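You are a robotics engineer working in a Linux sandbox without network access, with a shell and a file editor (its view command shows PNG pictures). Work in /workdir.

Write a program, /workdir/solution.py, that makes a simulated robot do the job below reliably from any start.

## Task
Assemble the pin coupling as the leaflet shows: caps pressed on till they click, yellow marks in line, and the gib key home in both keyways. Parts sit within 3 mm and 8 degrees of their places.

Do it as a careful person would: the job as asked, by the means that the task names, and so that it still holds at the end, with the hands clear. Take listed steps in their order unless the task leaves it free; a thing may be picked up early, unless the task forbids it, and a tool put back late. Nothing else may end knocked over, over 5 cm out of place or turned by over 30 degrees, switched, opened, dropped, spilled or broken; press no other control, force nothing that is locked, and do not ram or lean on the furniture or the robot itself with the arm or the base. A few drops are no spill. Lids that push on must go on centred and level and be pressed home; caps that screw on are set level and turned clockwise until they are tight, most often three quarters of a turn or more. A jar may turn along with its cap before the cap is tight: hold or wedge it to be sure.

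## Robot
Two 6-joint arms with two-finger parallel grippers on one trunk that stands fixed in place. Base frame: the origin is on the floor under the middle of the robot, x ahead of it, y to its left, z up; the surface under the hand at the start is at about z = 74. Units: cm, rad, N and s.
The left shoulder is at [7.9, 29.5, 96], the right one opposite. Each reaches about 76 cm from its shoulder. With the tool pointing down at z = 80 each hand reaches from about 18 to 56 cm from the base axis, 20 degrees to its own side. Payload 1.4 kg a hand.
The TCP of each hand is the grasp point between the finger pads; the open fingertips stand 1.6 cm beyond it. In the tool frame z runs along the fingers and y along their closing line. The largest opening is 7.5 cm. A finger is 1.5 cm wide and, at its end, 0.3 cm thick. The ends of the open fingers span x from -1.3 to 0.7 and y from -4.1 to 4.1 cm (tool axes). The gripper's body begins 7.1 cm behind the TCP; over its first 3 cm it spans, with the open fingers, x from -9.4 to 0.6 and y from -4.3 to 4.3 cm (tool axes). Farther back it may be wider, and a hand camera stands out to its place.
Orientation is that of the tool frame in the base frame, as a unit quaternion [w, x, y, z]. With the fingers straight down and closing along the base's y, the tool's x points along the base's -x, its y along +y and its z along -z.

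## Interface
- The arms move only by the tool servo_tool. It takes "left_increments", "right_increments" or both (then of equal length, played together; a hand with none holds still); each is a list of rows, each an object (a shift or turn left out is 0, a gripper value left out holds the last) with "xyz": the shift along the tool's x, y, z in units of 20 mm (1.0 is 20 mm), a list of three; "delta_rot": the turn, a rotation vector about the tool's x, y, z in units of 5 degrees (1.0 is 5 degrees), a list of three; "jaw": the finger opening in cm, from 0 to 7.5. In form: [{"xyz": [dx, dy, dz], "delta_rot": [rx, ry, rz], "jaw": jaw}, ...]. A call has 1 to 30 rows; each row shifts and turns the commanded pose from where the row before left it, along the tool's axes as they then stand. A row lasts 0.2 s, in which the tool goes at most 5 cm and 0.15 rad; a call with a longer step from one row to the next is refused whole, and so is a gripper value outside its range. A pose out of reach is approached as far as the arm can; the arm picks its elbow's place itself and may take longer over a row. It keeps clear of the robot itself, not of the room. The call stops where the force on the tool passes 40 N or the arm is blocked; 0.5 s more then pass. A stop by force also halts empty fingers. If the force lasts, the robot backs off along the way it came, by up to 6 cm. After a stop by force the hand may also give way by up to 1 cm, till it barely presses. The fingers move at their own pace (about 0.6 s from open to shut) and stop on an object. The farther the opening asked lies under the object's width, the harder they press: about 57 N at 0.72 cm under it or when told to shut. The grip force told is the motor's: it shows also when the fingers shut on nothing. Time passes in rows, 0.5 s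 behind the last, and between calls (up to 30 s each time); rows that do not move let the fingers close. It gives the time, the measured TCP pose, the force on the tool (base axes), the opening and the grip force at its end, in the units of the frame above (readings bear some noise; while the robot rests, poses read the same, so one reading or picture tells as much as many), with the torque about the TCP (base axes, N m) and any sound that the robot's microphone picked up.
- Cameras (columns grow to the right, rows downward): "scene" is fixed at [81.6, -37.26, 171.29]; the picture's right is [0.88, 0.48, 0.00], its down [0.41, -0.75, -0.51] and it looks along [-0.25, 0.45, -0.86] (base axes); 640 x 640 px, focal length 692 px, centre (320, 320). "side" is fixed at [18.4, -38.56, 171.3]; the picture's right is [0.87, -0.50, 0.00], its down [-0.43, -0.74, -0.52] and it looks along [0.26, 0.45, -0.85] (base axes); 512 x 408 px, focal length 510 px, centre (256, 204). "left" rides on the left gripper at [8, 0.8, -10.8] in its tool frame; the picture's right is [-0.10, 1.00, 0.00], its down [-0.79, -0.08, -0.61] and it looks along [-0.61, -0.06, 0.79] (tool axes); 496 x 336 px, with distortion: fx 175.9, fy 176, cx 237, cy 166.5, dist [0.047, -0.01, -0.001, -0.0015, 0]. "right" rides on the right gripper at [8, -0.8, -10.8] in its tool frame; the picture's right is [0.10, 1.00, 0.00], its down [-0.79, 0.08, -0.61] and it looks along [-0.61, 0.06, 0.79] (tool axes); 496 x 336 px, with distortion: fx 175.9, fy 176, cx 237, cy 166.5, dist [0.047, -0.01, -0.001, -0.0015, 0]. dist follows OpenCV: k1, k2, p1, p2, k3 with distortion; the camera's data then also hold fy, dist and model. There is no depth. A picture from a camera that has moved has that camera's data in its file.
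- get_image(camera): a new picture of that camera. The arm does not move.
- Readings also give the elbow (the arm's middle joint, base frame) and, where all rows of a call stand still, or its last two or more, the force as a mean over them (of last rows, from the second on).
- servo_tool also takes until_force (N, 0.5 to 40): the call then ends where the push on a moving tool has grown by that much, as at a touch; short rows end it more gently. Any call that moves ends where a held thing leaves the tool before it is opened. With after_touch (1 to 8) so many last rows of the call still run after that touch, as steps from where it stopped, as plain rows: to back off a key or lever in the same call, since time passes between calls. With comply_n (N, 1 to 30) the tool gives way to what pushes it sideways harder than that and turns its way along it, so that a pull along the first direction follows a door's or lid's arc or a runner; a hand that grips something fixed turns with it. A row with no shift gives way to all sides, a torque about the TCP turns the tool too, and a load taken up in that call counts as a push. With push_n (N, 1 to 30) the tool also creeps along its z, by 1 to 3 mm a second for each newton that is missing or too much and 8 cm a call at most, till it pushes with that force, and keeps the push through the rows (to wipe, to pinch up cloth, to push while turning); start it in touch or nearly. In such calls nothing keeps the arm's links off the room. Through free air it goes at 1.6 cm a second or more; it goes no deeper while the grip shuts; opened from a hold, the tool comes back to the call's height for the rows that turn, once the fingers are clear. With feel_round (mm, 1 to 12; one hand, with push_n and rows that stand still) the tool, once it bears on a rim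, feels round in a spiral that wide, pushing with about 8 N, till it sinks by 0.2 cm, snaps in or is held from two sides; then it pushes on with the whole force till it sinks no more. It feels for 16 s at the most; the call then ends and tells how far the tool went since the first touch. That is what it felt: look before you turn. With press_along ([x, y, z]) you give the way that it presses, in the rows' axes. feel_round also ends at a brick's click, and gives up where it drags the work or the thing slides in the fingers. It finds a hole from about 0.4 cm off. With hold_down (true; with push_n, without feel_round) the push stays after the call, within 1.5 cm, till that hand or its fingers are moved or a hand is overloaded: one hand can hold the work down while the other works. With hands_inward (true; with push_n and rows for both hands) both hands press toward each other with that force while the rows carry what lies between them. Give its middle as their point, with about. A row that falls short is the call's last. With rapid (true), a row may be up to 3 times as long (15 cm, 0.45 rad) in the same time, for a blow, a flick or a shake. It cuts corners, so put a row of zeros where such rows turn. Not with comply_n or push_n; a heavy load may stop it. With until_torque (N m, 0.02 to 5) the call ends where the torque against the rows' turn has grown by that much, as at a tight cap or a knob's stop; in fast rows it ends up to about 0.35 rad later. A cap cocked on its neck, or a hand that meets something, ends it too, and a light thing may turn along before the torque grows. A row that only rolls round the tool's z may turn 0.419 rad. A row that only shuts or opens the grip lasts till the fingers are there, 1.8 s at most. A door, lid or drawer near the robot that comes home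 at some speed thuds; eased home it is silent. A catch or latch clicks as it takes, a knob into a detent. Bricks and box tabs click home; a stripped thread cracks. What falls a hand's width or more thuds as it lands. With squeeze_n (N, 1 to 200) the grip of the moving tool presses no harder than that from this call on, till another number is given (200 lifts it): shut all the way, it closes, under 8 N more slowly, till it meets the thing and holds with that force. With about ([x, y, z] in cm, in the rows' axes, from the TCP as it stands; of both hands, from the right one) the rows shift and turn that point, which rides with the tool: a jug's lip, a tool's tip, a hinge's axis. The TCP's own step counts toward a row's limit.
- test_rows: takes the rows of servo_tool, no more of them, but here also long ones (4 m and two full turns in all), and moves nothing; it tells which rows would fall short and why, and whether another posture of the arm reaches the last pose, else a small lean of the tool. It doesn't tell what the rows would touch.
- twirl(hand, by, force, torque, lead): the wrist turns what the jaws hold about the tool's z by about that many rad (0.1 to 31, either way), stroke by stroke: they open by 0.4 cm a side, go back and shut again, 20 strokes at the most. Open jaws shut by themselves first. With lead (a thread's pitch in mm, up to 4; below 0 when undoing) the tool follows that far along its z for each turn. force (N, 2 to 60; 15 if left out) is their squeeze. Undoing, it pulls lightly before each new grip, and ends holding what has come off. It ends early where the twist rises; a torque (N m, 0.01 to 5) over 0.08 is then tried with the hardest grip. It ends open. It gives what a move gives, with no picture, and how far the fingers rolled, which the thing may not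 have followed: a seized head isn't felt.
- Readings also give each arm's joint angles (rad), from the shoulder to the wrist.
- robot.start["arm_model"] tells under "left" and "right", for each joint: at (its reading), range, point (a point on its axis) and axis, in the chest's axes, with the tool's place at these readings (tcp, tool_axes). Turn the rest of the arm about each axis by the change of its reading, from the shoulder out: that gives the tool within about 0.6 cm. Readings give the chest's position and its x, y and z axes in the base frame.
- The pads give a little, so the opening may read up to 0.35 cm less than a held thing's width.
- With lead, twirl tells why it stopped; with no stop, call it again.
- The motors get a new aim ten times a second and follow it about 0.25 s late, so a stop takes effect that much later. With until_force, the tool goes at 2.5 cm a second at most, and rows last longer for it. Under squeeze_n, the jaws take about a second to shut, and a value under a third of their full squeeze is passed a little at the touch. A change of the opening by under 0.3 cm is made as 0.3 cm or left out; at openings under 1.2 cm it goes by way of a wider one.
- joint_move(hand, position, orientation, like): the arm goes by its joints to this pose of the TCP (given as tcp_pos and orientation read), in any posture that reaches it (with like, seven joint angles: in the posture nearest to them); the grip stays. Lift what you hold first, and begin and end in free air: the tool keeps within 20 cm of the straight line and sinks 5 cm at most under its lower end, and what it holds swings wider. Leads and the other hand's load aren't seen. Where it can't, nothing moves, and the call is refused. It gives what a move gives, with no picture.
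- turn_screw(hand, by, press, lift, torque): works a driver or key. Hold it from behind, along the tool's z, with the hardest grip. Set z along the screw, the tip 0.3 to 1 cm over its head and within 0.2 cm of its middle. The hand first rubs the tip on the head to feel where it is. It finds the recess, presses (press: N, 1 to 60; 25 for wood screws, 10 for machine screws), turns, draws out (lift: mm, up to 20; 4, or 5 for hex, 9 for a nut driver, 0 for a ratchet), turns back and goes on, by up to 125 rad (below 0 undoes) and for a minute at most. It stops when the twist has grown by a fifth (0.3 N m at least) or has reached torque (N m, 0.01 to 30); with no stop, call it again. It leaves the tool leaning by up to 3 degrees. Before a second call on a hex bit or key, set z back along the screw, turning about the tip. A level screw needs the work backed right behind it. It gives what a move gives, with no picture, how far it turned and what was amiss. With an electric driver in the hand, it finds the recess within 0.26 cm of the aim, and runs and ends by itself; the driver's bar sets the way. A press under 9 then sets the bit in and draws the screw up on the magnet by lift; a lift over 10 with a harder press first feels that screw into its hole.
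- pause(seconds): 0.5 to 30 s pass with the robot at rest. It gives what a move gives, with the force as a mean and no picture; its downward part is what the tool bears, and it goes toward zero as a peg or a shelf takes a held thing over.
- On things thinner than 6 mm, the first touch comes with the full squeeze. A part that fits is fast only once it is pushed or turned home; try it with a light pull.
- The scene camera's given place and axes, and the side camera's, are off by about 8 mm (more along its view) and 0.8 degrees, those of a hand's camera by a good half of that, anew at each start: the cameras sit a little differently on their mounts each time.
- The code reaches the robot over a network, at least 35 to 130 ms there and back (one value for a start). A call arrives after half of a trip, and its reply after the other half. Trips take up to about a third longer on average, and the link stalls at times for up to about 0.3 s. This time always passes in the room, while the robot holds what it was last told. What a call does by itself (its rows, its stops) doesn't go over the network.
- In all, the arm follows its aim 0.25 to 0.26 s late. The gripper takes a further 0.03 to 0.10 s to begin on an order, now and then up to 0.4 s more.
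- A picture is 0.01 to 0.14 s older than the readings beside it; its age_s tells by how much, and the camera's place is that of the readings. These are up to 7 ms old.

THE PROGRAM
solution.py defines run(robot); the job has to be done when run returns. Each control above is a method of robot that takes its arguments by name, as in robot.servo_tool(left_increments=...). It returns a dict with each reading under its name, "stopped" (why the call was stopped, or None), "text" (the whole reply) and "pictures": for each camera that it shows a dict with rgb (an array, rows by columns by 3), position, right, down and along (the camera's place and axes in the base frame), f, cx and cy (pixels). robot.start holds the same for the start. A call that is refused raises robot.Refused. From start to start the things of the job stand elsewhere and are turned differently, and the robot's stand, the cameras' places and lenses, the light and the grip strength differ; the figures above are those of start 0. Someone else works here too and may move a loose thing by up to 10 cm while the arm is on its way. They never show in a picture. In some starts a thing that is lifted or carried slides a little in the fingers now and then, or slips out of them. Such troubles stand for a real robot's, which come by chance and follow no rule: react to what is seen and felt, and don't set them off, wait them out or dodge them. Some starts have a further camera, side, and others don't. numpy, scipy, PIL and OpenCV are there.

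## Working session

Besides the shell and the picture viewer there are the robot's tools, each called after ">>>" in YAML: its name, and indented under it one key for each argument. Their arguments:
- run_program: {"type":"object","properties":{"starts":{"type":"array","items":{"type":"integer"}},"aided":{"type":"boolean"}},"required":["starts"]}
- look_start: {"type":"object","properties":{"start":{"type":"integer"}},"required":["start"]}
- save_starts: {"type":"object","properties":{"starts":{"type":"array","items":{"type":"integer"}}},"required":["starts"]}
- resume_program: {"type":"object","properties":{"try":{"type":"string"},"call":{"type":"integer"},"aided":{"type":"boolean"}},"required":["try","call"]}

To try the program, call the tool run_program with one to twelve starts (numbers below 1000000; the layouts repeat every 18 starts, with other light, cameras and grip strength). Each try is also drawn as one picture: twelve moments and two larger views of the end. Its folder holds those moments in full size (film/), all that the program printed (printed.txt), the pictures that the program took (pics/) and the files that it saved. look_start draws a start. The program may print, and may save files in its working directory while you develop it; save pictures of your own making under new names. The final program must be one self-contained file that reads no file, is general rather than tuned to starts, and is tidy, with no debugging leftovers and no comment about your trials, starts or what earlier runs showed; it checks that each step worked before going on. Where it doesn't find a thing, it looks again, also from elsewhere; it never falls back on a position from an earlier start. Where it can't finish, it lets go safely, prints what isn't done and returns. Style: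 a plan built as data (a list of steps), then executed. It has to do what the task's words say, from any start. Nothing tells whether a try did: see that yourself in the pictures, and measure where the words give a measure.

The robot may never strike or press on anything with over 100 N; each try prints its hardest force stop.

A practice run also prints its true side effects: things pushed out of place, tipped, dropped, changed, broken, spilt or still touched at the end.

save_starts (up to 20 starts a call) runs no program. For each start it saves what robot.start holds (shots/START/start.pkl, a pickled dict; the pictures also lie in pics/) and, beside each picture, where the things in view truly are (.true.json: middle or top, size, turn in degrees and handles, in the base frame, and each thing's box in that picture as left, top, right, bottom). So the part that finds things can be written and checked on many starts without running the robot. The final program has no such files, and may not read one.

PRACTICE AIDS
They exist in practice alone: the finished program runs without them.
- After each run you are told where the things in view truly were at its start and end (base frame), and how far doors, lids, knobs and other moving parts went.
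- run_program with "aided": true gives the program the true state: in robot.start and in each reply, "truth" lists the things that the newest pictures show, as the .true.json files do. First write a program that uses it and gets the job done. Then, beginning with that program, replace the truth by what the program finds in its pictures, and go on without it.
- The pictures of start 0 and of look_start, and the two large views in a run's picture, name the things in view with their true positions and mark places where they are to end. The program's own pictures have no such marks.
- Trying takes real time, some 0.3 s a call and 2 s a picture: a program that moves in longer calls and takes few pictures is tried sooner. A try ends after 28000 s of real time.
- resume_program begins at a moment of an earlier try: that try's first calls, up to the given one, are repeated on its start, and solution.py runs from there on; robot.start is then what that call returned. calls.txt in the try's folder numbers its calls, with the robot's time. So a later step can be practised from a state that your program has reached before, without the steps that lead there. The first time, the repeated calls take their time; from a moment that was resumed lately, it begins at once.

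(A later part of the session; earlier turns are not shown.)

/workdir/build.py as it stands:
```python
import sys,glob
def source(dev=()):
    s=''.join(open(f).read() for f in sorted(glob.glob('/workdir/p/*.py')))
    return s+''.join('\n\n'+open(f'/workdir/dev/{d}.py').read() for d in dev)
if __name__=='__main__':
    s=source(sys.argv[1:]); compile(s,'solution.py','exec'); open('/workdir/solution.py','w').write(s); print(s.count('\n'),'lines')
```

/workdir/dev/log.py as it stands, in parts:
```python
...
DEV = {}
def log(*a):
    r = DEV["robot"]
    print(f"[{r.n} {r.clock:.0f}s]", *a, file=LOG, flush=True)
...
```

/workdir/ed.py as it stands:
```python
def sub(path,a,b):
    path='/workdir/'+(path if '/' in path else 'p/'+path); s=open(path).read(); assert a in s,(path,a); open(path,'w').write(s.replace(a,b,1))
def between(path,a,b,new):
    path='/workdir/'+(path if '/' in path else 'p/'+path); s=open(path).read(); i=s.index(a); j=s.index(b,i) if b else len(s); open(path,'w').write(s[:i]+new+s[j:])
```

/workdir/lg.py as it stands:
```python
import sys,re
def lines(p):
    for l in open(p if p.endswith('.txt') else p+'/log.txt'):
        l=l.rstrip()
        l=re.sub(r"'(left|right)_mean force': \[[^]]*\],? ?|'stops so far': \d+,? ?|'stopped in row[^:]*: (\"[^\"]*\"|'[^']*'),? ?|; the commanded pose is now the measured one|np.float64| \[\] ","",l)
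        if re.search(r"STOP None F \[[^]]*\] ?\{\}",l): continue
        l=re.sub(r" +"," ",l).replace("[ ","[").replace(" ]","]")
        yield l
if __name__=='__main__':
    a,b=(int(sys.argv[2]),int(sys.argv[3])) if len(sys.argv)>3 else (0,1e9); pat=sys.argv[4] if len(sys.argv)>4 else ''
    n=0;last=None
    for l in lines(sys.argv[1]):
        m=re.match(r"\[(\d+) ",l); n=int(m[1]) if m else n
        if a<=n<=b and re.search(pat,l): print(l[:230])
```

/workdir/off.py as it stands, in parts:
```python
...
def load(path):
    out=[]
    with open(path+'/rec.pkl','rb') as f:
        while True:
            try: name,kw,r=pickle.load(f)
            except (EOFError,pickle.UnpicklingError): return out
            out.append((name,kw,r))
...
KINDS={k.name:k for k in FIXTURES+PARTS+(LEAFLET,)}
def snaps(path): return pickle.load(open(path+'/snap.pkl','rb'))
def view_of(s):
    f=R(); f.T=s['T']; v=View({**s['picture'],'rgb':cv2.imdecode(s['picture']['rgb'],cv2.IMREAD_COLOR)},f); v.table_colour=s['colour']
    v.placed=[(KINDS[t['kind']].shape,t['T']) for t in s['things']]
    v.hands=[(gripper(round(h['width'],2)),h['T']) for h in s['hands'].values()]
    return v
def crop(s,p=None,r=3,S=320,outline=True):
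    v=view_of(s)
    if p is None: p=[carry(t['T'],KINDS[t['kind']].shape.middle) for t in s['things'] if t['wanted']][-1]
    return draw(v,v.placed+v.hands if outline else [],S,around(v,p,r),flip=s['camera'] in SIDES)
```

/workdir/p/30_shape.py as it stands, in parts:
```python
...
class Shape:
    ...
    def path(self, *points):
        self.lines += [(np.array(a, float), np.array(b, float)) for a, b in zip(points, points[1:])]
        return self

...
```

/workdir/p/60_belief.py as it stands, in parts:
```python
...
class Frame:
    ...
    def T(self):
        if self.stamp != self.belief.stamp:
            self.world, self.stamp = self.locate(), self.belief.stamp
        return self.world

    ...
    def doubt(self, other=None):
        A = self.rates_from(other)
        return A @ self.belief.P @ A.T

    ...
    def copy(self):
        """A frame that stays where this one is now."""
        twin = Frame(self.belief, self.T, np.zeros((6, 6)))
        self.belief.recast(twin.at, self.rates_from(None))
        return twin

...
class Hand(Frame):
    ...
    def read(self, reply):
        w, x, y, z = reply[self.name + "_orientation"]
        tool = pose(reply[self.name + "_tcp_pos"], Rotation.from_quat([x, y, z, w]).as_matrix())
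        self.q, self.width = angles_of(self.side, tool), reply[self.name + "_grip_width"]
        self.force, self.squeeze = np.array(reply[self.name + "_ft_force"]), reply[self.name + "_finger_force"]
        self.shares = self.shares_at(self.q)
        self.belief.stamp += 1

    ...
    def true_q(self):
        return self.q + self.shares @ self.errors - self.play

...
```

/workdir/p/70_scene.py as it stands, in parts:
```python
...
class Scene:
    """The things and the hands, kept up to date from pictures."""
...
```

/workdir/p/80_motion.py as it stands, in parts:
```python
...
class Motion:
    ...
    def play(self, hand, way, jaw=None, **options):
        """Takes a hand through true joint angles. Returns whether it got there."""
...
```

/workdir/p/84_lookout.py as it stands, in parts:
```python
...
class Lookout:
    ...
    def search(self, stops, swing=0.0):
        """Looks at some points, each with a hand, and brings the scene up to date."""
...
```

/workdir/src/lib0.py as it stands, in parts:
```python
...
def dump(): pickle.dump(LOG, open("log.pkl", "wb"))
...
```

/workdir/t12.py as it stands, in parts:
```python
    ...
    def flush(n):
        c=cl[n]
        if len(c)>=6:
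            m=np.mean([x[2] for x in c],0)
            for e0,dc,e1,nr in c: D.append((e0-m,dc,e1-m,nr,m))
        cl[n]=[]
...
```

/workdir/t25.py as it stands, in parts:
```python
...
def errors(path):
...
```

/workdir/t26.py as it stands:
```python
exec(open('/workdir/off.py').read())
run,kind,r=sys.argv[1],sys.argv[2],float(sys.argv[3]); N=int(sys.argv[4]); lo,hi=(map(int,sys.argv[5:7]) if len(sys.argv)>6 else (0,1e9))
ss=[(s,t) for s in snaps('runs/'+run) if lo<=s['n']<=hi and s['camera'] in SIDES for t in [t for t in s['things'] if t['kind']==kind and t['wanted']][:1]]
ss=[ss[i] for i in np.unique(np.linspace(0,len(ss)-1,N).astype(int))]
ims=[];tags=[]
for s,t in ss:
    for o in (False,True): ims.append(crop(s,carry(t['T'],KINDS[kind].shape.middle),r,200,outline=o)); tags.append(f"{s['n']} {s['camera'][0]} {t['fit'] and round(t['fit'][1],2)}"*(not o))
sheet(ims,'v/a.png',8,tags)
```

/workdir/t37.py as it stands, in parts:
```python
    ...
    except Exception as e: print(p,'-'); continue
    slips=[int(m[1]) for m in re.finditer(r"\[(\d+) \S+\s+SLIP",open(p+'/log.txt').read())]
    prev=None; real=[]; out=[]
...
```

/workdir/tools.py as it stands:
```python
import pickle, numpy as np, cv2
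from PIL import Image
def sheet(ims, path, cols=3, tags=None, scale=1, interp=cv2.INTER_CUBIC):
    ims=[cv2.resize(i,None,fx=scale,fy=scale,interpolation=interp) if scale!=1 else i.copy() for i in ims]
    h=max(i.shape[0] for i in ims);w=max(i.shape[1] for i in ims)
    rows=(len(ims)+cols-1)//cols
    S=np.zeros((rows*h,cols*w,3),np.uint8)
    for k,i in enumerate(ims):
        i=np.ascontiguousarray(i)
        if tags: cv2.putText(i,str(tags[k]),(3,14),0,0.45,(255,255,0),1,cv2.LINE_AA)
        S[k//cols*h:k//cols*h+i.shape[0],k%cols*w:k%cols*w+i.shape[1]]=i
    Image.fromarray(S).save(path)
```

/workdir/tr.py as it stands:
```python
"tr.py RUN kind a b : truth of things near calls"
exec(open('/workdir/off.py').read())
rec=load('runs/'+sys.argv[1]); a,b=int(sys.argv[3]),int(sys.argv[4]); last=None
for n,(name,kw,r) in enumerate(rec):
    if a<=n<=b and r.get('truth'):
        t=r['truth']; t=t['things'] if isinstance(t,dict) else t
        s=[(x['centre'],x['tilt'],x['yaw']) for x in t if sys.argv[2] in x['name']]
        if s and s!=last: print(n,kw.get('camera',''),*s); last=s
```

```bash
cd /workdir; cat > t41.py <<'E'
exec(open('/workdir/off.py').read())
import re
for n in (54,55,57,58,59,60,61,62,64,66,68,69):
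    p=f'runs/011_start{n}'; rec=load(p); out=[]; last=None
    for i,(name,kw,r) in enumerate(rec):
        t=r.get('truth') or []; t=t['things'] if isinstance(t,dict) else t
        for x in t:
            if 'gib' in x['name']:
                s=(round(x['centre'][2]),x['tilt'])
                if last is None or abs(s[1]-last[1])>2 or (abs(s[0]-last[0])>2 and s[0] in (76,83,74)): out.append(f"{i}:{x['centre']}t{x['tilt']}y{x['yaw']:.0f}".replace(' ','')); last=s
    print(n,*out[:7])
    L=[l for l in open(p+'/log.txt') if re.search('PICK gib|watch from.*right|PUT gib',l) and int(l[1:].split()[0])>0]
    k=[i for i,l in enumerate(L) if 'gib' in l]
    if k: print('    ',' ; '.join(re.sub(r'\s+',' ',re.sub(r'gib key|open.*|\d+s\]|watch from \[.*?\]','',l)) for l in L[k[0]:k[0]+6]))
E
python3 t41.py; ls runs/011*/snap.pkl
```

```text
54 0:[56.8,32.4,76.5]t2y-99 867:[37.7,28.1,76.4]t19y-115 898:[51.0,7.7,83.0]t0y-91
     [837 PICK [57.2 32.52 74.55] left tilt 27 head 77  ; [850 PUT [38.49 28.44 74.6 ] (1.4,) pin rack  ; [872 PICK [38.49 28.44 74.67] right tilt 51 head 60  ; [889 PUT [51.39 7.53 81.14] (5.9, 2.5) upper half  ; [891 right tilt 50 head 89 
55 0:[59.9,22.2,76.5]t2y-88 509:[38.0,23.0,76.4]t20y-88 533:[37.0,23.8,78.9]t16y-150 540:[37.7,23.5,76.4]t16y-151
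     [480 PICK [60.52 22.49 74.48] left tilt 32 head -63  ; [495 PUT [38.46 23.82 74.61] (1.4,) pin rack  ; [512 PICK [38.45 23.81 74.65] right tilt 46 head 88  ; [525 PUT [51.39 2.83 81.07] (5.9, 2.5) upper half  ; [528 right tilt 46 head 88  ; [530 PUT [38.39 23.78 74.68] (1.4,) pin rack 
57 0:[56.1,8.4,76.5]t2y-94 1371:[51.0,-12.5,89.1]t5y-91 1380:[51.0,-12.5,83.2]t6y-91 1388:[50.9,-12.3,83.0]t1y-91
     [1264 PICK [57.3 7.65 74.53] right tilt 35 head 54  ; [1276 PICK [57.24 7.63 74.54] right tilt 35 head 56  ; [1311 PICK [57.19 7.7 74.57] right tilt 35 head 53  ; [1322 PICK [57.23 7.62 74.54] right tilt 35 head 56  ; [1333 PICK [57.31 7.54 74.55] right tilt 41 head 45  ; [1344 PUT [ 51.53 -13.24 81.14] (5.9, 2.5) upper half 
58 0:[57.5,12.5,76.5]t2y-90 733:[51.0,-12.4,83.3]t2y-91 740:[51.1,-12.3,83.2]t5y-91 744:[51.1,-12.3,83.0]t2y-90
     [698 PICK [57.3 13.28 74.52] right tilt 47 head 51  ; [713 PUT [ 50.8 -11.82 81.15] (5.9, 2.5) upper half  ; [715 right tilt 46 head 89 
59 0:[45.8,14.0,76.5]t2y-88 651:[41.0,-7.4,83.1]t1y-90
     [621 PICK [44.32 14.64 74.56] right tilt 34 head 61  ; [637 PUT [39.69 -6.9 81.12] (5.9, 2.5) upper half  ; [639 right tilt 32 head 90 
60 0:[63.0,24.6,76.5]t2y-82 965:[42.7,18.3,76.4]t20y-149 993:[42.1,18.6,78.5]t1y-149 1023:[42.7,18.3,76.4]t19y-154
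     [932 PICK [62.69 24.57 74.59] left tilt 35 head 46  ; [939 PICK [62.67 25.26 74.55] left tilt 34 head 42  ; [954 PUT [42.87 19.1 74.61] (1.4,) pin rack  ; [970 PICK [42.89 19.05 74.74] right tilt 51 head 32  ; [982 PUT [55.6 -1.86 81.13] (5.9, 2.5) upper half  ; [985 right tilt 50 head 89 
61 0:[68.6,-2.5,76.5]t2y-78 665:[68.4,-3.2,76.5]t71y-123
     [605 PICK [67.44 -3.36 74.5 ] left tilt 58 head -46  ; [628 PICK [67.58 -3.33 74.54] right tilt 53 head 54  ; [651 PICK [67.6 -3.29 74.54] right tilt 57 head 60  ; [663 PUT [ 49.92 -12.87 81.14] (5.9, 2.5) upper half 
62 0:[49.0,4.2,76.5]t2y-90
64 0:[65.6,17.4,76.5]t2y-67 1033:[37.9,18.1,76.5]t15y-88 1061:[51.3,-2.4,89.4]t12y-90 1092:[51.3,-2.1,88.9]t15y-91 1101:[51.2,-1.9,88.8]t18y-92 1105:[50.6,-2.9,88.8]t14y-92 1125:[51.6,-1.7,88.9]t17y-93
     [1001 PICK [65.75 16.86 74.5 ] left tilt 39 head -41  ; [1016 PUT [37.97 18.32 74.61] (1.4,) pin rack  ; [1036 PICK [37.9 18.33 74.65] right tilt 40 head 85  ; [1052 PUT [50.71 -2.85 81.13] (5.9, 2.5) upper half  ; [1055 right tilt 38 head 88  ; [1080 right tilt 38 head 87 
66 0:[62.7,16.3,76.5]t2y-90 880:[38.1,23.6,78.3]t6y-90 889:[38.0,23.1,76.4]t20y-89 913:[51.2,2.3,89.5]t16y-90 917:[52.1,-15.1,74.3]t90y-96
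     [859 PICK [62.5 17.26 74.45] left tilt 33 head -55  ; [872 PUT [37.48 24.22 74.63] (1.4,) pin rack  ; [892 PICK [37.47 24.22 74.48] right tilt 46 head 89  ; [904 PUT [50.63 3.26 81.1 ] (5.9, 2.5) upper half  ; [907 right tilt 46 head 90 
68 0:[56.5,4.4,76.5]t2y-104 930:[51.0,-7.5,83.1]t0y-90
     [899 PICK [57.55 5.47 74.57] right tilt 34 head 33  ; [910 PUT [52.02 -6.44 81.13] (5.9, 2.5) upper half  ; [912 right tilt 33 head 90 
69 0:[68.1,18.6,76.5]t2y-55 1120:[68.3,18.7,76.5]t5y-27 1124:[38.1,18.8,79.2]t8y-88 1128:[38.0,18.2,79.0]t2y-89 1134:[38.0,18.2,76.5]t1y-89 1170:[51.1,-2.4,83.1]t1y-90
     [1109 PICK [68.43 16.45 74.54] left tilt 45 head -37  ; [1123 PUT [38.47 17.44 74.61] (1.4,) pin rack  ; [1140 PICK [38.47 17.38 74.64] right tilt 40 head 86  ; [1152 PUT [50.75 -3.93 81.15] (5.9, 2.5) upper half  ; [1155 right tilt 39 head 87 
runs/011_start54/snap.pkl
runs/011_start55/snap.pkl
```

```bash
cd /workdir; python3 lg.py runs/011_start57 1262 1345 | grep -v SEARCHED | cut -c1-150 | head -40; python3 lg.py runs/011_start61 604 665 | grep -v SEARCHED | grep -v "no place"| cut -c1-150; ls runs/011*/snap.pkl
```

```text
[1262 1437s] confirm [51.59 -12.24 80.84] rate 0.43 sur 0.2 sig [0.25 0.22 0.33]
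[1263 1440s] STOP {} None F [1.6 1.3 3.9]{'stops so far': '1, the hardest at 40 N'}
[1264 1440s] confirm [51.59 -12.24 80.85] rate 0.55 sur 0.7 sig [0.23 0.18 0.27]
[1264 1440s] KEYWAY -86.8 base -91.6
[1264 1440s] STEP gib key
[1264 1440s] PICK gib key [57.3 7.65 74.53] right tilt 35 head 54 open 3.56 cost 4.3
[1265 1444s] STOP {} None F [1.6 -0.9 1.9]{'stops so far': '1, the hardest at 40 N'}
[1266 1446s] STOP {} None F [-3.1 -2.6 3.8]{'stops so far': '1, the hardest at 40 N'}
[1267 1446s] forget key rack [57.87 13.95 74.]
[1267 1446s] forget gib key [57.3 7.65 74.53]
[1267 1446s] TROUBLE the gib key isn't where it was
[1268 1450s] STOP {} None F [4.5 1.6 4.2]{'stops so far': '1, the hardest at 40 N'}
[1269 1453s] STOP {} None F [-5.6 1.8 -0.3]{'stops so far': '1, the hardest at 40 N'}
[1271 1456s] STOP {} None F [1.2 -0.2 0.5]{'stops so far': '1, the hardest at 40 N'}
[1272 1459s] STOP {} None F [-2.7 -2.9 3.]{'stops so far': '1, the hardest at 40 N'}
[1274 1462s] STOP {} None F [3.3 0.8 4.7]{'stops so far': '1, the hardest at 40 N'}
[1276 1462s] PICK gib key [57.24 7.63 74.54] right tilt 35 head 56 open 3.56 cost 4.6
[1277 1469s] STOP {} None F [6.1 4.2 2.3]{'stops so far': '1, the hardest at 40 N'}
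[1278 1469s] forget key rack [57.87 13.96 74.]
[1278 1469s] forget gib key [57.24 7.63 74.54]
[1278 1469s] TROUBLE the gib key isn't where it was
[1279 1473s] STOP {} None F [3.5 1.4 3.7]{'stops so far': '1, the hardest at 40 N'}
[1280 1476s] STOP {} None F [-6.7 1.6 -1.1]{'stops so far': '1, the hardest at 40 N'}
[1282 1479s] STOP {} None F [0.9 -0.5 1.]{'stops so far': '1, the hardest at 40 N'}
[1283 1482s] STOP {} None F [-2.9 -2.5 1.2]{'stops so far': '1, the hardest at 40 N'}
[1285 1486s] STOP {} None F [4.9 1.6 4.2]{'stops so far': '1, the hardest at 40 N'}
[1288 1491s] STOP {} None F [-4.4 1.7 0.2]{'stops so far': '1, the hardest at 40 N'}
[1290 1494s] STOP {} None F [2.2 -1.9 -0.4]{'stops so far': '1, the hardest at 40 N'}
[1292 1496s] STOP {} None F [-3. -0.1 0.3]{'stops so far': '1, the hardest at 40 N'}
[1294 1498s] STOP {} None F [-3.4 -0.1 0.3]{'stops so far': '1, the hardest at 40 N'}
[1296 1500s] STOP {} None F [2.1 -0.7 -0.2]{'stops so far': '1, the hardest at 40 N'}
[1298 1503s] STOP {} None F [-0.9 0.2 2.]{'stops so far': '1, the hardest at 40 N'}
[1300 1505s] STOP {} None F [3.9 1.6 3.5]{'stops so far': '1, the hardest at 40 N'}
[1302 1508s] STOP {} None F [-3. 0.6 2.]{'stops so far': '1, the hardest at 40 N'}
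[1304 1510s] STOP {} None F [-4. 3.6 1.6]{'stops so far': '1, the hardest at 40 N'}
[1306 1512s] STOP {} None F [4.2 -0.8 2.7]{'stops so far': '1, the hardest at 40 N'}
[1308 1514s] STOP {} None F [-1.2 -1.2 -0.8]{'stops so far': '1, the hardest at 40 N'}
[1309 1516s] STOP {} None F [2.2 0.5 1.6]{'stops so far': '1, the hardest at 40 N'}
[1311 1516s] forget pin [53.05 -14.76 79.2]
[1311 1516s] PICK gib key [57.19 7.7 74.57] right tilt 35 head 53 open 3.56 cost 3.8
[605 678s] confirm [49.82 -11.89 80.87] rate 0.61 sur 0.6 sig [0.21 0.25 0.24]
[605 678s] KEYWAY -89.2 base -91.4
[605 678s] STEP gib key
[605 678s] PICK gib key [67.44 -3.36 74.5] left tilt 58 head -46 open 2.57 cost 3.7
[607 681s] confirm [67.53 -3.24 74.48] rate 0.61 sur 10.8 sig [0.83 2.21 0.41]
[609 683s] confirm [67.63 -3.54 74.49] rate 0.79 sur 2.3 sig [0.4 1.29 0.2]
[618 692s] STOP {} None F [-0.7 -0.2 -2.3]{}
[619 693s] forget key rack [66.41 2.92 73.91]
[619 693s] forget gib key [67.72 -3.61 74.51]
[619 693s] TROUBLE the fingers missed the gib key
[628 711s] PICK gib key [67.58 -3.33 74.54] right tilt 53 head 54 open 3.56 cost 3.9
[630 722s] confirm [67.74 -3.05 74.51] rate 0.57 sur 1.3 sig [1.47 1.52 0.64]
[632 723s] confirm [67.66 -3.21 74.46] rate 0.63 sur 1.3 sig [1.14 1.23 0.43]
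[639 730s] STOP {'until_force': 14.0} stopped in row 2 (right hand): the force on the tool passed its limit at 40 N (the readings are from after the s
[641 731s] STOP {} None F [3.4 0.9 0.7]{'stops so far': '1, the hardest at 40 N'}
[642 733s] STOP {} None F [3.6 -0.3 -0.2]{'stops so far': '1, the hardest at 40 N'}
[642 733s] forget key rack [66.35 3.1 73.78]
[642 733s] forget gib key [67.68 -2.98 74.34]
[642 733s] TROUBLE the fingers missed the gib key
[643 737s] STOP {} None F [-0.5 -2. 2.1]{'stops so far': '1, the hardest at 40 N'}
[644 740s] STOP {} None F [2.3 -1.6 -1.5]{'stops so far': '1, the hardest at 40 N'}
[646 744s] STOP {} None F [2.1 -0.1 -1.2]{'stops so far': '1, the hardest at 40 N'}
[647 747s] STOP {} None F [-8.5 -5.4 -0.3]{'stops so far': '1, the hardest at 40 N'}
[649 750s] STOP {} None F [-0.3 -2.1 2.3]{'stops so far': '1, the hardest at 40 N'}
[651 750s] PICK gib key [67.6 -3.29 74.54] right tilt 57 head 60 open 3.56 cost 4.1
[652 757s] STOP {} None F [-5.9 -3.8 1.8]{'stops so far': '1, the hardest at 40 N'}
[653 757s] confirm [67.77 -2.97 74.52] rate 0.61 sur 2.8 sig [1.58 1.86 0.54]
[654 758s] STOP {} None F [4.2 0.7 0.2]{'stops so far': '1, the hardest at 40 N'}
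[655 758s] confirm [67.72 -2.97 74.52] rate 0.63 sur 2.5 sig [1.18 1.33 0.33]
[656 760s] STOP {'until_force': 14.0} None F [-8.5 -3.6 2.2]{'stops so far': '1, the hardest at 40 N'}
[658 761s] STOP {'until_force': 14.0} None F [-7.8 -3.3 2.5]{'stops so far': '1, the hardest at 40 N'}
[660 763s] STOP {'squeeze_n': 200} None F [-0.4 0. -0.3]{'stops so far': '1, the hardest at 40 N'}
[660 763s] picked w 0.48 F 54.4 grip err mm/deg [-0. 2.58 -0.15 1.08 0. -0.]
[661 765s] STOP {} None F [11.9 2.9 -4.5]{'stops so far': '1, the hardest at 40 N'}
[662 766s] STOP {} None F [12.1 2.2 -3.4]{'stops so far': '1, the hardest at 40 N'}
[663 766s] SLIP gib key own
[663 766s] PUT gib key [49.92 -12.87 81.14] (5.9, 2.5) upper half
[663 766s] TROUBLE no room to put the gib key in as it is held
[663 766s] FAILED gib key the gib key could not be put in
[664 770s] STOP {'until_force': 8.0} stopped in row 11 (right hand): force F [3.6 -0.6 -1.8]{'stops so far': '1, the hardest at 40 N', }
[664 770s] forget gib key [68.65 -2.69 77.25]
[665 771s] STOP {} None F [10.1 2.7 -3.2]{'stops so far': '1, the hardest at 40 N'}
runs/011_start54/snap.pkl
runs/011_start55/snap.pkl
```

```bash
cd /workdir; python3 - <<'E'
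import re
s=open('lg.py').read()
s=s.replace("""'stops so far': \\d+,? ?|""","""'stops so far': ('[^']*'|\\d+),? ?|""")
s=s.replace("""        if re.search(r"STOP None F \\[[^]]*\\] ?\\{\\}",l): continue""","""        if re.search(r"STOP \\{[^}]*\\} None F \\[[^]]*\\] ?\\{\\}",l) and 'push_n' not in l: continue
        l=re.sub(r" sig \\[[^]]*\\]","",l); l=re.sub(r"^\\[(\\d+) \\d+s\\]",r"[\\1 ",l); l=l.replace("stopped in row","row").replace("'until_force'","uf").replace("{}","")""")
open('lg.py','w').write(s)
E
python3 lg.py runs/011_start54 210 262 | cut -c1-150; python3 tr.py 011_start54 washer 228 262 | cut -c1-200 | tail -12
```

```text
[210 obs off [-0. 0.06 -0.06] lean 0.0 low:0.80/2 pin:0.58/0 was:0.85/0 | low:0.81/2
[210 judge 1.78 at [0.01 0.06 -0.06]
[210 STEP washer 2
[210 PICK washer [46.99 33.84 76.02] left tilt 25 head 11 open 3.6 cost 0.2
[212 confirm [47. 33.85 76.01] rate 0.67 sur 0.0
[214 confirm [47.02 33.86 76.] rate 0.69 sur 0.2
[219 picked w 2.07 F 56.7 grip err mm/deg [-0.02 0. 1.02 -0. 0.38 -0.18]
[221 PUT washer [53.77 5.96 79.7] (2.7,) pin
[222 watch from [0.99 -28.75 10.07] left tilt 25 head -30
[224 obs off [-1.08 1.84 41.81] lean 0.4 low:0.78/2 pin:0.51/0 was:0.75/1 | low:0.78/2 pin:0.34/1
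[227 SLIP washer
[227 obs off [1.05 0.68 37.71] lean 1.0 low:0.76/1 pin:0.53/0 was:0.72/0 | low:0.78/2 pin:0.31/0 was:0.45/1
[229 SLIP washer own
[230 obs off [-1.36 1.36 27.27] lean 1.3 low:0.75/1 pin:0.34/0 was:0.70/2 | low:0.78/2 pin:0.33/0
[233 obs off [0.13 -0.33 26.36] lean 0.5 low:0.75/2 pin:0.47/0 was:0.70/0 | low:0.78/2 pin:0.31/0
[234 STOP {uf: 8.0} row 8 (left hand): force F [0. 1.2 4.]
[236 obs off [2.78 -1.53 20.57] lean 0.3 low:0.76/0 pin:0.41/0 was:0.67/0 | low:0.78/2 pin:0.29/0
[236 insert -> False {'feel': False}
[238 watch from [1.02 -28.74 10.05] left tilt 26 head -30
[240 obs off [0.54 -0. 39.63] lean 0.3 low:0.75/1 pin:0.47/0 was:0.74/0 | low:0.79/2 pin:0.32/0
[243 obs off [-0.42 0.27 35.43] lean 0.5 low:0.77/0 pin:0.39/0 was:0.74/0 | low:0.79/2 pin:0.30/0
[244 STOP {uf: 8.0} row 16 (left hand): force F [-2.2 1.1 0.5]
[246 obs off [4.91 -3.25 -3.26] lean 2.0 low:0.78/0 pin:0.53/0 was:0.62/0 | low:0.78/2 was:0.61/10
[247 STOP {'push_n': 12.0, 'press_along': [0.439681577132778, 0.00019171607272246185, 0.8981537028677137], 'feel_round': 3} None F [-6.4 2.1 10.]{'the
[250 obs off [4.69 -3.22 -2.92] lean 5.4 low:0.78/1 pin:0.47/0 was:0.59/0 | low:0.78/1 pin:0.46/0 was:0.58/1
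[250 insert -> False {'feel': True}
[253 watch from [1.45 -29.03 9.66] left tilt 24 head -30
[255 SLIP washer
[255 obs off [12.45 -5.93 38.32] lean 0.4 low:0.77/2 pin:0.56/1 was:0.79/0 | low:0.79/2 pin:0.30/1 was:0.36/13
[256 watch from [2.2 -30.22 9.24] left tilt 24 head -45
[257 SLIP washer own
[258 SLIP washer
[258 obs off [-10.52 10.41 45.79] lean 18.2 low:0.79/1 pin:0.35/1 was:0.75/5 | low:0.79/2 pin:0.32/1 was:0.58/11
[258 TROUBLE no room to put the washer in as it is held
[258 PUT washer [47.05 33.83 75.98] (0.5,) washer rack
[259 watch from [7.89 -56.26 15.48] left tilt 5 head -4
[260 SLIP washer own
[261 obs off [4.05 -0.42 17.13] lean 14.1 low:0.89/10 was:0.96/0 was:0.67/5 | low:0.81/2 was:0.82/0
[262 watch from [8.26 -55.91 15.47] left tilt 19 head 11
241  ([46.9, 43.9, 76.2], 0, -93.0) ([46.6, 39.1, 76.2], 0, -93.0) ([53.2, 6.7, 83.5], 1, -134.0) ([53.4, 11.4, 79.9], 0, -75.0)
244  ([46.9, 43.9, 76.2], 0, -93.0) ([46.6, 39.1, 76.2], 0, -93.0) ([53.4, 6.6, 79.9], 1, -135.0) ([53.4, 11.4, 79.9], 0, -75.0)
247  ([46.9, 43.9, 76.2], 0, -93.0) ([46.6, 39.1, 76.2], 0, -93.0) ([53.4, 6.6, 79.9], 4, -136.0) ([53.4, 11.4, 79.9], 0, -75.0)
248  ([46.9, 43.9, 76.2], 0, -93.0) ([46.6, 39.1, 76.2], 0, -93.0) ([53.3, 6.6, 79.9], 3, -136.0) ([53.4, 11.4, 79.9], 0, -75.0)
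249 left ([46.9, 43.9, 76.2], 0, -93.0) ([46.6, 39.1, 76.2], 0, -93.0) ([53.3, 6.7, 79.9], 3, -135.0) ([53.4, 11.4, 79.9], 0, -75.0)
251  ([46.9, 43.9, 76.2], 0, -93.0) ([46.6, 39.1, 76.2], 0, -93.0) ([52.2, 7.2, 82.9], 0, -135.0) ([53.4, 11.4, 79.9], 0, -75.0)
252  ([46.9, 43.9, 76.2], 0, -93.0) ([46.6, 39.1, 76.2], 0, -93.0) ([53.3, 6.8, 83.9], 2, -135.0) ([53.4, 11.4, 79.9], 0, -75.0)
253  ([46.9, 43.9, 76.2], 0, -93.0) ([46.6, 39.1, 76.2], 0, -93.0) ([52.9, 7.0, 84.5], 2, -135.0) ([53.4, 11.4, 79.9], 0, -75.0)
256  ([46.9, 43.9, 76.2], 0, -93.0) ([46.6, 39.1, 76.2], 0, -93.0) ([51.9, 8.0, 84.6], 3, -149.0) ([53.4, 11.4, 79.9], 0, -75.0)
257 left ([46.9, 43.9, 76.2], 0, -93.0) ([46.6, 39.1, 76.2], 0, -93.0) ([51.9, 8.1, 84.6], 3, -149.0) ([53.4, 11.4, 79.9], 0, -75.0)
259  ([46.9, 43.9, 76.2], 0, -93.0) ([46.6, 39.1, 76.2], 0, -93.0) ([46.4, 34.3, 78.4], 20, -108.0) ([53.4, 11.4, 79.9], 0, -75.0)
262  ([46.9, 43.9, 76.2], 0, -93.0) ([46.6, 39.1, 76.2], 0, -93.0) ([45.6, 33.9, 77.8], 7, -94.0) ([53.4, 11.4, 79.9], 0, -75.0)
```

```bash
cd /workdir; python3 t26.py 011_start54 washer 2.5 16 224 258
```

```text
(no output)
```

View /workdir/v/a.png

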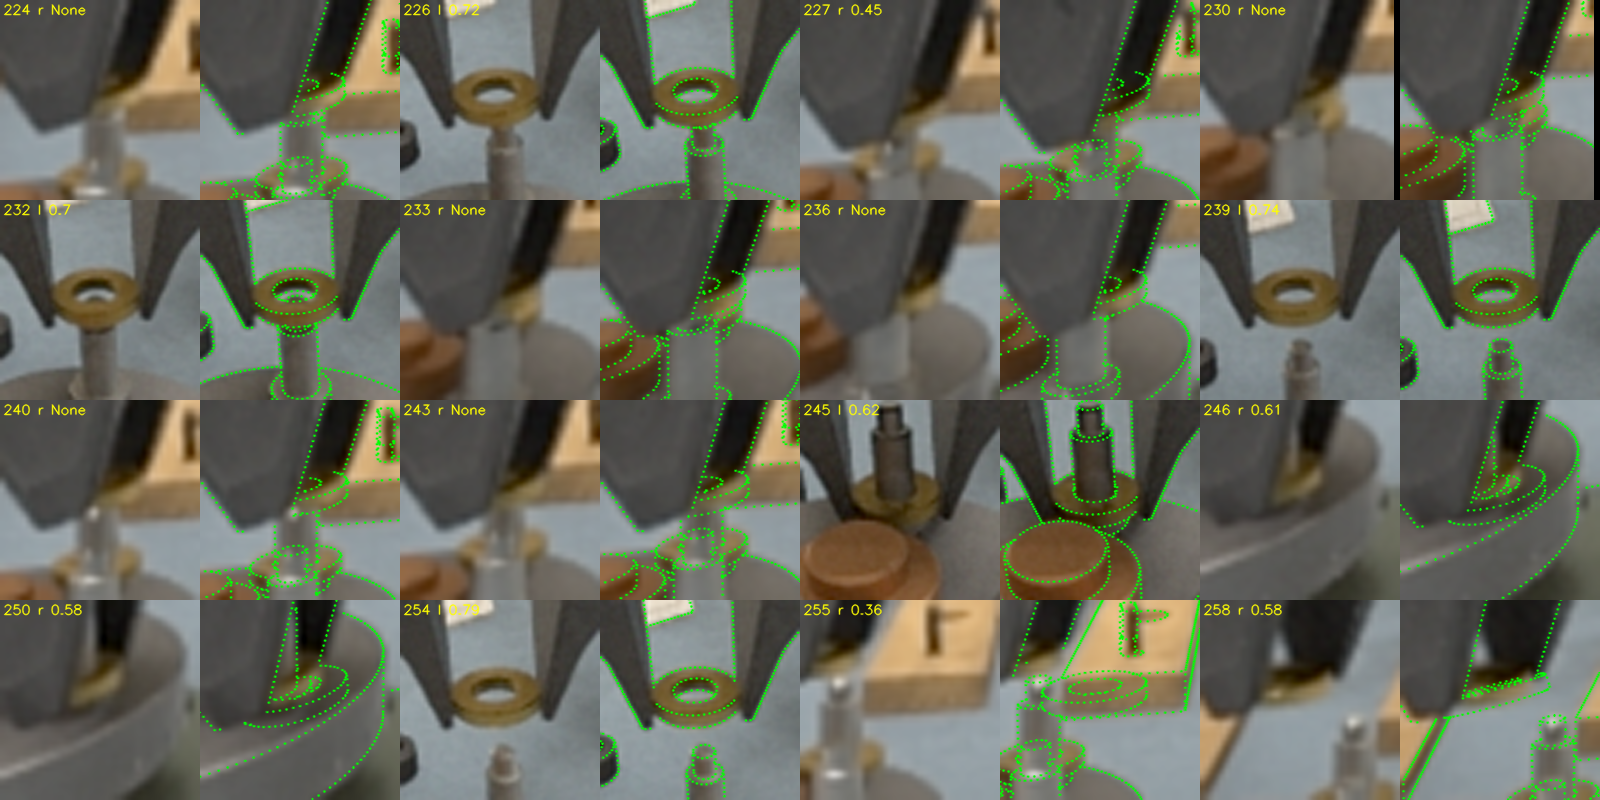

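```bash
cd /workdir; python3 lg.py runs/011_start62 240 305 'PICK|picked|confirm|STOP|TROUBLE|SLIP|forget' | grep -v "no place"| cut -c1-150; python3 tr.py 011_start62 washer 292 305 | cut -c1-200 | tail -5; echo; python3 lg.py runs/011_start64 305 395 'PICK|picked|confirm|STOP|TROUBLE|SLIP|forget|SEARCH' | grep -v "no place"| cut -c1-200
```

```text
[245 STOP {uf: 8.0} row 15 (right hand): force F [0.2 0.8 -0.4]
[251 PICK washer [35.7 13.02 75.97] left tilt 25 head -55 open 3.6 cost 1.1
[253 forget washer rack [35.31 10.56 73.93]
[253 forget washer [35.7 13.02 75.97]
[253 forget washer [36.5 17.68 76.01]
[253 forget centring piece [35.07 12.79 75.94]
[253 TROUBLE the washer isn't where it was
[261 PICK washer [35.72 12.89 75.99] right tilt 25 head 50 open 3.6 cost 0.4
[263 confirm [35.71 12.96 76.] rate 0.58 sur 0.2
[265 confirm [35.69 12.96 76.02] rate 0.54 sur 0.2
[270 picked w 2.06 F 59.8 grip err mm/deg [-0.19 0. 0.14 -0. 0.22 -0.09]
[283 STOP {uf: 8.0} row 15 (right hand): force F [-1. -0.8 -0.4]
[289 PICK washer [36.51 17.75 75.98] right tilt 25 head 50 open 3.6 cost 0.8
[292 confirm [36.54 17.66 75.98] rate 0.56 sur 0.0
[294 confirm [36.54 17.66 75.98] rate 0.59 sur 0.2
[303 picked w 2.06 F 59.9 grip err mm/deg [3.72 0. 4.36 -0. -0.23 0.57]
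[305 TROUBLE no room to put the washer in as it is held
292 right ([37.7, 17.3, 76.2], 0, -101.0) ([38.7, -13.6, 79.9], 0, -165.0) ([43.4, -18.5, 79.9], 0, -166.0) ([43.3, -13.6, 79.9], 0, -120.0)
304  ([37.7, 17.3, 78.6], 0, -101.0) ([38.7, -13.6, 79.9], 0, -165.0) ([43.4, -18.5, 79.9], 0, -166.0) ([43.3, -13.6, 79.9], 0, -120.0)

[313 SEARCHED [('lower ', [51, -2], 1.7), ('upper ', [63, -16], 1.7), ('leafle', [73, 7], 1.7), ('key ra', [63, 23], 1.9), ('pin ra', [38, 26], 2.0), ('washer', [45, 29], 1.9), ('buffer', [45, -43], 1
[313 PICK washer [45.08 26.54 75.99] left tilt 25 head -3 open 3.6 cost 0.2
[315 forget washer rack [45.45 29.16 73.99]
[315 forget washer [45.08 26.54 75.99]
[315 TROUBLE the washer isn't where it was
[323 SEARCHED [('lower ', [51, -2], 1.7), ('upper ', [63, -16], 1.8), ('leafle', [73, 7], 1.7), ('key ra', [63, 23], 1.9), ('pin ra', [38, 26], 2.0), ('buffer', [45, -43], 2.0), ('cap', [42, -23], 1.9
[323 PICK washer [45.03 21.96 76.01] left tilt 25 head -18 open 3.6 cost 0.2
[325 confirm [44.51 22.5 76.01] rate 0.36 sur 1.5
[327 forget washer rack [45.47 29.15 73.98]
[327 forget washer [44.51 22.5 76.01]
[327 TROUBLE the washer isn't where it was
[335 SEARCHED [('lower ', [51, -2], 1.7), ('upper ', [63, -16], 1.8), ('leafle', [73, 7], 1.7), ('key ra', [63, 23], 1.9), ('pin ra', [38, 26], 1.9), ('buffer', [45, -43], 2.0), ('cap', [42, -23], 1.9
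[335 PICK washer [45.57 31.51 76.] left tilt 25 head -3 open 3.6 cost 0.2
[337 confirm [45.57 31.47 76.] rate 0.65 sur 0.0
[339 confirm [45.57 31.48 76.] rate 0.68 sur 0.2
[344 picked w 2.05 F 53.8 grip err mm/deg [0.61 0. 0.95 -0. -0.28 0.04]
[360 STOP {uf: 8.0} row 15 (left hand): force F [-0.6 -0.8 1.]
[366 PICK washer [45.81 36.28 76.02] left tilt 25 head 12 open 3.6 cost 0.2
[368 confirm [45.82 36.29 76.02] rate 0.68 sur 0.0
[370 confirm [45.83 36.3 76.01] rate 0.7 sur 0.1
[375 picked w 2.08 F 53.0 grip err mm/deg [0.18 -0. 1.11 -0. 0.1 -0.41]
[392 STOP {uf: 8.0} row 7 (left hand): force F [-2.5 1.7 0.2]
[394 SLIP washer
[395 TROUBLE no room to put the washer in as it is held
```

```bash
cd /workdir; cat t35.py; cat > dev/snap.py <<'E'
if "OFFLINE" not in globals():
    _look, _snaps = Scene.look, open("meta.pkl", "wb")
    def _hook(S, camera, *wanted, **k):
        before = {id(t): t.T.copy() for t in S.things}
        v = _look(S, camera, *wanted, **k)
        pickle.dump(dict(n=DEV["robot"].n, camera=camera, T=v.frame.T.copy(), colour=v.table_colour,
            things=[dict(kind=t.kind.name, T=t.T.copy(), before=before.get(id(t)), state=t.state, wanted=t in wanted, id=id(t), merit=t.merit, doubt=t.doubt(v.frame) if t in wanted or not t.kind.holds else None,
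                         fit=(v.seen[t].seen, v.seen[t].rate, v.seen[t].surprise) if t in v.seen else None) for t in S.things],
            hands={n: dict(T=h.T.copy(), q=h.q.copy(), true_q=h.true_q.copy(), width=h.width, play=h.play.copy(), errors=h.errors.copy(), held=h.held and id(h.held), force=h.force) for n, h in S.hands.items()}), _snaps)
        _snaps.flush()
        return v
    Scene.look = _hook
E
python3 - <<'E'
from ed import *
sub('./off.py',"def snaps(path): return pickle.load(open(path+'/snap.pkl','rb'))","""def snaps(path):
    import os
    if os.path.exists(path+'/snap.pkl'): return pickle.load(open(path+'/snap.pkl','rb'))
    rec,out=load(path),[]
    with open(path+'/meta.pkl','rb') as f:
        while True:
            try: s=pickle.load(f)
            except (EOFError,pickle.UnpicklingError): return out
            r=rec[s['n']][2]; out.append({**s,'picture':r['pictures'][s['camera']],'truth':r.get('truth')})""")
E
ls runs/011*/snap.pkl; cat v/rp1.txt v/rp2.txt
```

```text
"the pictures at which a confirm failed"
exec(open('/workdir/off.py').read())
import re,glob,os
ims=[];tags=[]
for p in sys.argv[1:]:
    if not os.path.exists(p+'/snap.pkl'): continue
    L=open(p+'/log.txt').read().split('\n'); ss=None
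    for i,l in enumerate(L):
        m=re.match(r"\[(\d+) .*forget (.*) \[(.*)\]",l)
        if m and any("isn't where" in x or 'missed' in x for x in L[i+1:i+8]) and not 'forget' in L[i-1]:
            ss=ss or snaps(p); n=int(m[1]); pos=np.array(m[3].split(),float)
            s=[s for s in ss if s['n']<=n and s['camera'] in SIDES][-1]
            t=min(s['things'],key=lambda t:norm(t['T'][:3,3]-pos)); k=KINDS[t['kind']]; c=carry(t['T'],k.shape.middle)
            if pos[2]<73 or norm(pos[:2]-[28,0])<1: continue
            if not view_of(s).shows(view_of(s).pixels(c)): continue
            tr=min(s['truth'],key=lambda x:norm(c-x['centre']))
            ims.append(crop(s,c,4.5,260)); tags.append(f"{p[-2:]}:{n} {k.name[:4]} {t['fit'] and round(t['fit'][1],2)} {tr['name'][:8]} {norm(c-tr['centre']):.1f}")
sheet(ims,'v/a.png',6,tags)
runs/011_start54/snap.pkl
runs/011_start55/snap.pkl
runs/011_start62/snap.pkl
runs/011_start55 ok
runs/011_start54 ok
runs/011_start62 ok
```

```bash
cd /workdir; P='PICK|picked|STOP|TROUBLE|SLIP|forget|insert|judge|PUT|AGAIN'; echo 57; python3 lg.py runs/011_start57 168 252 "$P" | cut -c1-130; echo 60;  python3 lg.py runs/011_start60 100 290 "$P" | cut -c1-130
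```

```text
57
[179 forget pin [69.72 19.35 73.81]
[179 TROUBLE the fingers missed the pin
[185 PICK pin [69.64 19.26 73.99] left tilt 46 head -15 open 2.4 cost 1.4
[199 forget pin [69.73 19.35 73.82]
[199 TROUBLE the fingers missed the pin
[204 PICK pin [69.64 19.28 73.99] left tilt 46 head -15 open 2.4 cost 1.4
[213 picked w 0.86 F 56.8 grip err mm/deg [0.9 0. 0.86 0. -0.57 -0.39]
[215 PUT pin [49.18 -14.38 77.85] (1.3,) lower half
[219 SLIP pin
[223 STOP {uf: 8.0} row 6 (left hand): force F [1.9 -2. 1.7]
[225 insert -> False {'feel': False}
[229 SLIP pin
[239 STOP {uf: 8.0} row 3 (left hand): force F [5.7 -2.6 -5.7]
[242 STOP {uf: 13.0} row 4 (left hand): force F [4.5 0.5 -6.]
[245 STOP {'push_n': 12.0, 'press_along': [0.7843464794219924, -0.007141746627694825, 0.6202818679225033], 'feel_round': 3} None F
[247 insert -> False {'feel': True}
[250 STOP row 2 (left hand): the force on the tool passed its limit at 40 N (the readings are from after the stop) F [11.6 -2.3 -1
[250 TROUBLE no room to put the pin in as it is held
[250 PUT pin [32. 0. 74.] () None
60
[103 STOP {uf: 8.0} row 10 (right hand): force F [-1.3 -2.1 0.6]
[105 insert -> True {'feel': False}
[109 judge 1.33 at [0.03 -0.18 0.23]
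[109 PICK pin [48.81 31.02 74.01] left tilt 40 head 0 open 2.4 cost 0.7
[118 picked w 0.84 F 57.9 grip err mm/deg [-1.37 0. -0.47 0. 0.68 0.21]
[120 PUT pin [57.97 -3.17 77.83] (1.3,) lower half
[135 STOP {uf: 8.0} row 7 (left hand): force F [0. 1.2 -0.4]
[137 insert -> False {'feel': False}
[148 STOP {uf: 8.0} row 11 (left hand): force F [-1. 0.8 0.3]
[150 SLIP pin
[151 STOP {'push_n': 12.0, 'press_along': [0.6380384292602309, -0.0075929808385435775, 0.7699670833413085], 'feel_round': 3} None 
[154 insert -> False {'feel': True}
[159 SLIP pin
[169 STOP {uf: 8.0} row 10 (left hand): force F [-2.9 2.9 -0.4]
[171 SLIP pin
[172 STOP {'push_n': 12.0, 'press_along': [0.6504772185201348, -0.006342140128394688, 0.7594992860068392], 'feel_round': 3} None F
[175 insert -> False {'feel': True}
[179 SLIP pin own
[180 TROUBLE the pin doesn't go in
[180 PUT pin [42.58 19.18 74.63] (1.4,) pin rack
[191 STOP {uf: 8.0} row 9 (left hand): force F [0.1 -0.3 -1.5]
[193 insert -> True {'feel': False}
[197 judge 1.39 at [0.32 -0.09 1.17]
[197 PICK pin [42.6 19.17 74.76] left tilt 38 head -15 open 2.4 cost 0.6
[206 picked w 0.88 F 58.0 grip err mm/deg [-0.48 0. -0.64 -0. 0.18 -0.01]
[208 PUT pin [57.98 -3.18 77.83] (1.3,) lower half
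[223 STOP {uf: 8.0} row 6 (left hand): force F [-8.1 5. -0.4]
[225 insert -> False {'feel': False}
[233 STOP {uf: 8.0} row 13 (left hand): force F [-0.1 1.8 3.3]
[235 insert -> True {'feel': True}
[239 judge 1.3 at [0.01 0.04 0.79]
[239 PICK pin [42.1 10. 74.01] left tilt 25 head -30 open 2.4 cost 0.2
[248 picked w 0.88 F 57.9 grip err mm/deg [-0.33 -0. 0.75 -0. 0.41 -0.13]
[250 PUT pin [53.17 1.63 77.85] (1.3,) lower half
[257 STOP {uf: 8.0} row 12 (left hand): force F [2.1 -1.6 1.4]
[259 insert -> True {'feel': False}
[260 STOP {'push_n': 12.0, 'press_along': [0.4237988519881266, -0.007500202969668663, 0.9057252784420647]} None F [4.4 -1.9 12.1]
[264 STOP {'push_n': 17.0, 'press_along': [0.4297168486658604, -0.007444376993643082, 0.9029330048369342]} None F [-1. 0. 17.9]
[272 judge 1.41 at [0.02 0.07 0.96]
[272 PICK pin [69.42 10.37 74.] left tilt 46 head -15 open 2.4 cost 1.8
[286 forget pin [69.4 11.03 73.92]
[286 TROUBLE the fingers missed the pin
```

```bash
cd /workdir; python3 lg.py runs/011_start60 118 140 | cut -c1-140;  python3 lg.py runs/011_start60 250 272 | cut -c1-140; python3 tr.py 011_start60 pin 118 140 | sed -E 's/\(\[(69|42|53)\.[^)]*\)//g' | cut -c1-200; sleep 240; ls runs/011*/snap.pkl
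```

```text
[118 picked w 0.84 F 57.9 grip err mm/deg [-1.37 0. -0.47 0. 0.68 0.21]
[120 PUT pin [57.97 -3.17 77.83] (1.3,) lower half
[123 watch from [-15.7 -28.96 10.94] left tilt 40 head -30
[125 obs off [-4.73 0.85 37.16] lean 0.5 low:0.77/3 pin:0.42/0 | low:0.77/6 pin:0.33/3
[128 obs off [0.17 2.4 21.59] lean 0.6 low:0.77/4 pin:0.37/0 | low:0.76/1
[131 obs off [0.55 1.07 19.64] lean 0.5 low:0.78/2 pin:0.32/0 | low:0.76/0 pin:0.24/1
[134 obs off [0.42 0.04 17.05] lean 0.6 low:0.78/1 pin:0.26/0 | low:0.76/0
[135 STOP {uf: 8.0} row 7 (left hand): force F [0. 1.2 -0.4]
[137 obs off [0.73 -0.69 10.96] lean 0.5 low:0.78/0 pin:0.30/0 | low:0.77/1
[137 insert -> False {'feel': False}
[139 watch from [-15.62 -29.26 11.1] left tilt 40 head -31
[250 PUT pin [53.17 1.63 77.85] (1.3,) lower half
[251 watch from [-11.31 -34.14 10.7] left tilt 25 head -30
[253 obs off [-3.07 0.59 38.98] lean 1.0 low:0.77/1 pin:0.39/0 | low:0.77/3
[256 obs off [-0.36 -0.48 21.47] lean 1.2 low:0.78/2 pin:0.28/1 | low:0.77/3
[257 STOP {uf: 8.0} row 12 (left hand): force F [2.1 -1.6 1.4]
[259 obs off [-0.36 0.58 1.56] lean 1.5 low:0.78/1 pin:0.28/0 | low:0.77/3
[259 insert -> True {'feel': False}
[260 STOP {'push_n': 12.0, 'press_along': [0.4237988519881266, -0.007500202969668663, 0.9057252784420647]} None F [4.4 -1.9 12.1]
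[263 obs off [-0.4 0.64 1.35] lean 1.5 low:0.78/0 pin:0.30/0 | low:0.77/3
[264 STOP {'push_n': 17.0, 'press_along': [0.4297168486658604, -0.007444376993643082, 0.9029330048369342]} None F [-1. 0. 17.9]
[267 obs off [-0.74 0.92 1.35] lean 1.9 low:0.78/1 pin:0.30/0 | low:0.77/3
[272 obs off [0.06 0.04 0.96] lean 0.4 low:0.79/1 pin:0.48/1 | low:0.77/2
[272 judge 1.41 at [0.02 0.07 0.96]
[272 STEP pin 4
[272 PICK pin [69.42 10.37 74.] left tilt 46 head -15 open 2.4 cost 1.8
118   ([52.2, 24.6, 76.2], 0, -88.0) ([49.2, 30.6, 76.3], 0, 22.0) ([52.3, 19.8, 76.2], 0, -88.0)  ([52.5, 15.0, 76.2], 0, -88.0) ([58.4, 1.4, 80.2], 0, -150.0) ([52.6, 10.2, 76.2], 0, -88.0)
119   ([52.2, 24.6, 76.2], 0, -88.0) ([49.0, 30.5, 77.9], 0, 22.0) ([52.3, 19.8, 76.2], 0, -88.0)  ([52.5, 15.0, 76.2], 0, -88.0) ([58.4, 1.4, 80.2], 0, -150.0) ([52.6, 10.2, 76.2], 0, -88.0)
121   ([52.2, 24.6, 76.2], 0, -88.0) ([49.1, 30.5, 77.9], 0, 22.0) ([52.3, 19.8, 76.2], 0, -88.0)  ([52.5, 15.0, 76.2], 0, -88.0) ([58.4, 1.4, 80.2], 0, -150.0) ([52.6, 10.2, 76.2], 0, -88.0)
122   ([52.2, 24.6, 76.2], 0, -88.0) ([57.9, -3.3, 83.8], 1, -8.0) ([52.3, 19.8, 76.2], 0, -88.0)  ([52.5, 15.0, 76.2], 0, -88.0) ([58.4, 1.4, 80.2], 0, -150.0) ([52.6, 10.2, 76.2], 0, -88.0)
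126   ([52.2, 24.6, 76.2], 0, -88.0) ([58.4, -3.2, 82.3], 1, -8.0) ([52.3, 19.8, 76.2], 0, -88.0)  ([52.5, 15.0, 76.2], 0, -88.0) ([58.4, 1.4, 80.2], 0, -150.0) ([52.6, 10.2, 76.2], 0, -88.0)
127 left  ([52.2, 24.6, 76.2], 0, -88.0) ([58.4, -3.1, 82.3], 1, -8.0) ([52.3, 19.8, 76.2], 0, -88.0)  ([52.5, 15.0, 76.2], 0, -88.0) ([58.4, 1.4, 80.2], 0, -150.0) ([52.6, 10.2, 76.2], 0, -88.0)
129   ([52.2, 24.6, 76.2], 0, -88.0) ([58.4, -3.3, 82.1], 1, -8.0) ([52.3, 19.8, 76.2], 0, -88.0)  ([52.5, 15.0, 76.2], 0, -88.0) ([58.4, 1.4, 80.2], 0, -150.0) ([52.6, 10.2, 76.2], 0, -88.0)
132   ([52.2, 24.6, 76.2], 0, -88.0) ([58.4, -3.4, 81.8], 1, -8.0) ([52.3, 19.8, 76.2], 0, -88.0)  ([52.5, 15.0, 76.2], 0, -88.0) ([58.4, 1.4, 80.2], 0, -150.0) ([52.6, 10.2, 76.2], 0, -88.0)
135   ([52.2, 24.6, 76.2], 0, -88.0) ([58.5, -3.5, 81.2], 1, -8.0) ([52.3, 19.8, 76.2], 0, -88.0)  ([52.5, 15.0, 76.2], 0, -88.0) ([58.4, 1.4, 80.2], 0, -150.0) ([52.6, 10.2, 76.2], 0, -88.0)
138   ([52.2, 24.6, 76.2], 0, -88.0) ([58.5, -3.5, 83.1], 1, -8.0) ([52.3, 19.8, 76.2], 0, -88.0)  ([52.5, 15.0, 76.2], 0, -88.0) ([58.4, 1.4, 80.2], 0, -150.0) ([52.6, 10.2, 76.2], 0, -88.0)
139   ([52.2, 24.6, 76.2], 0, -88.0) ([58.4, -3.4, 83.6], 1, -8.0) ([52.3, 19.8, 76.2], 0, -88.0)  ([52.5, 15.0, 76.2], 0, -88.0) ([58.4, 1.4, 80.2], 0, -150.0) ([52.6, 10.2, 76.2], 0, -88.0)
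runs/011_start54/snap.pkl
runs/011_start55/snap.pkl
runs/011_start57/snap.pkl
runs/011_start58/snap.pkl
runs/011_start60/snap.pkl
runs/011_start61/snap.pkl
runs/011_start62/snap.pkl
```

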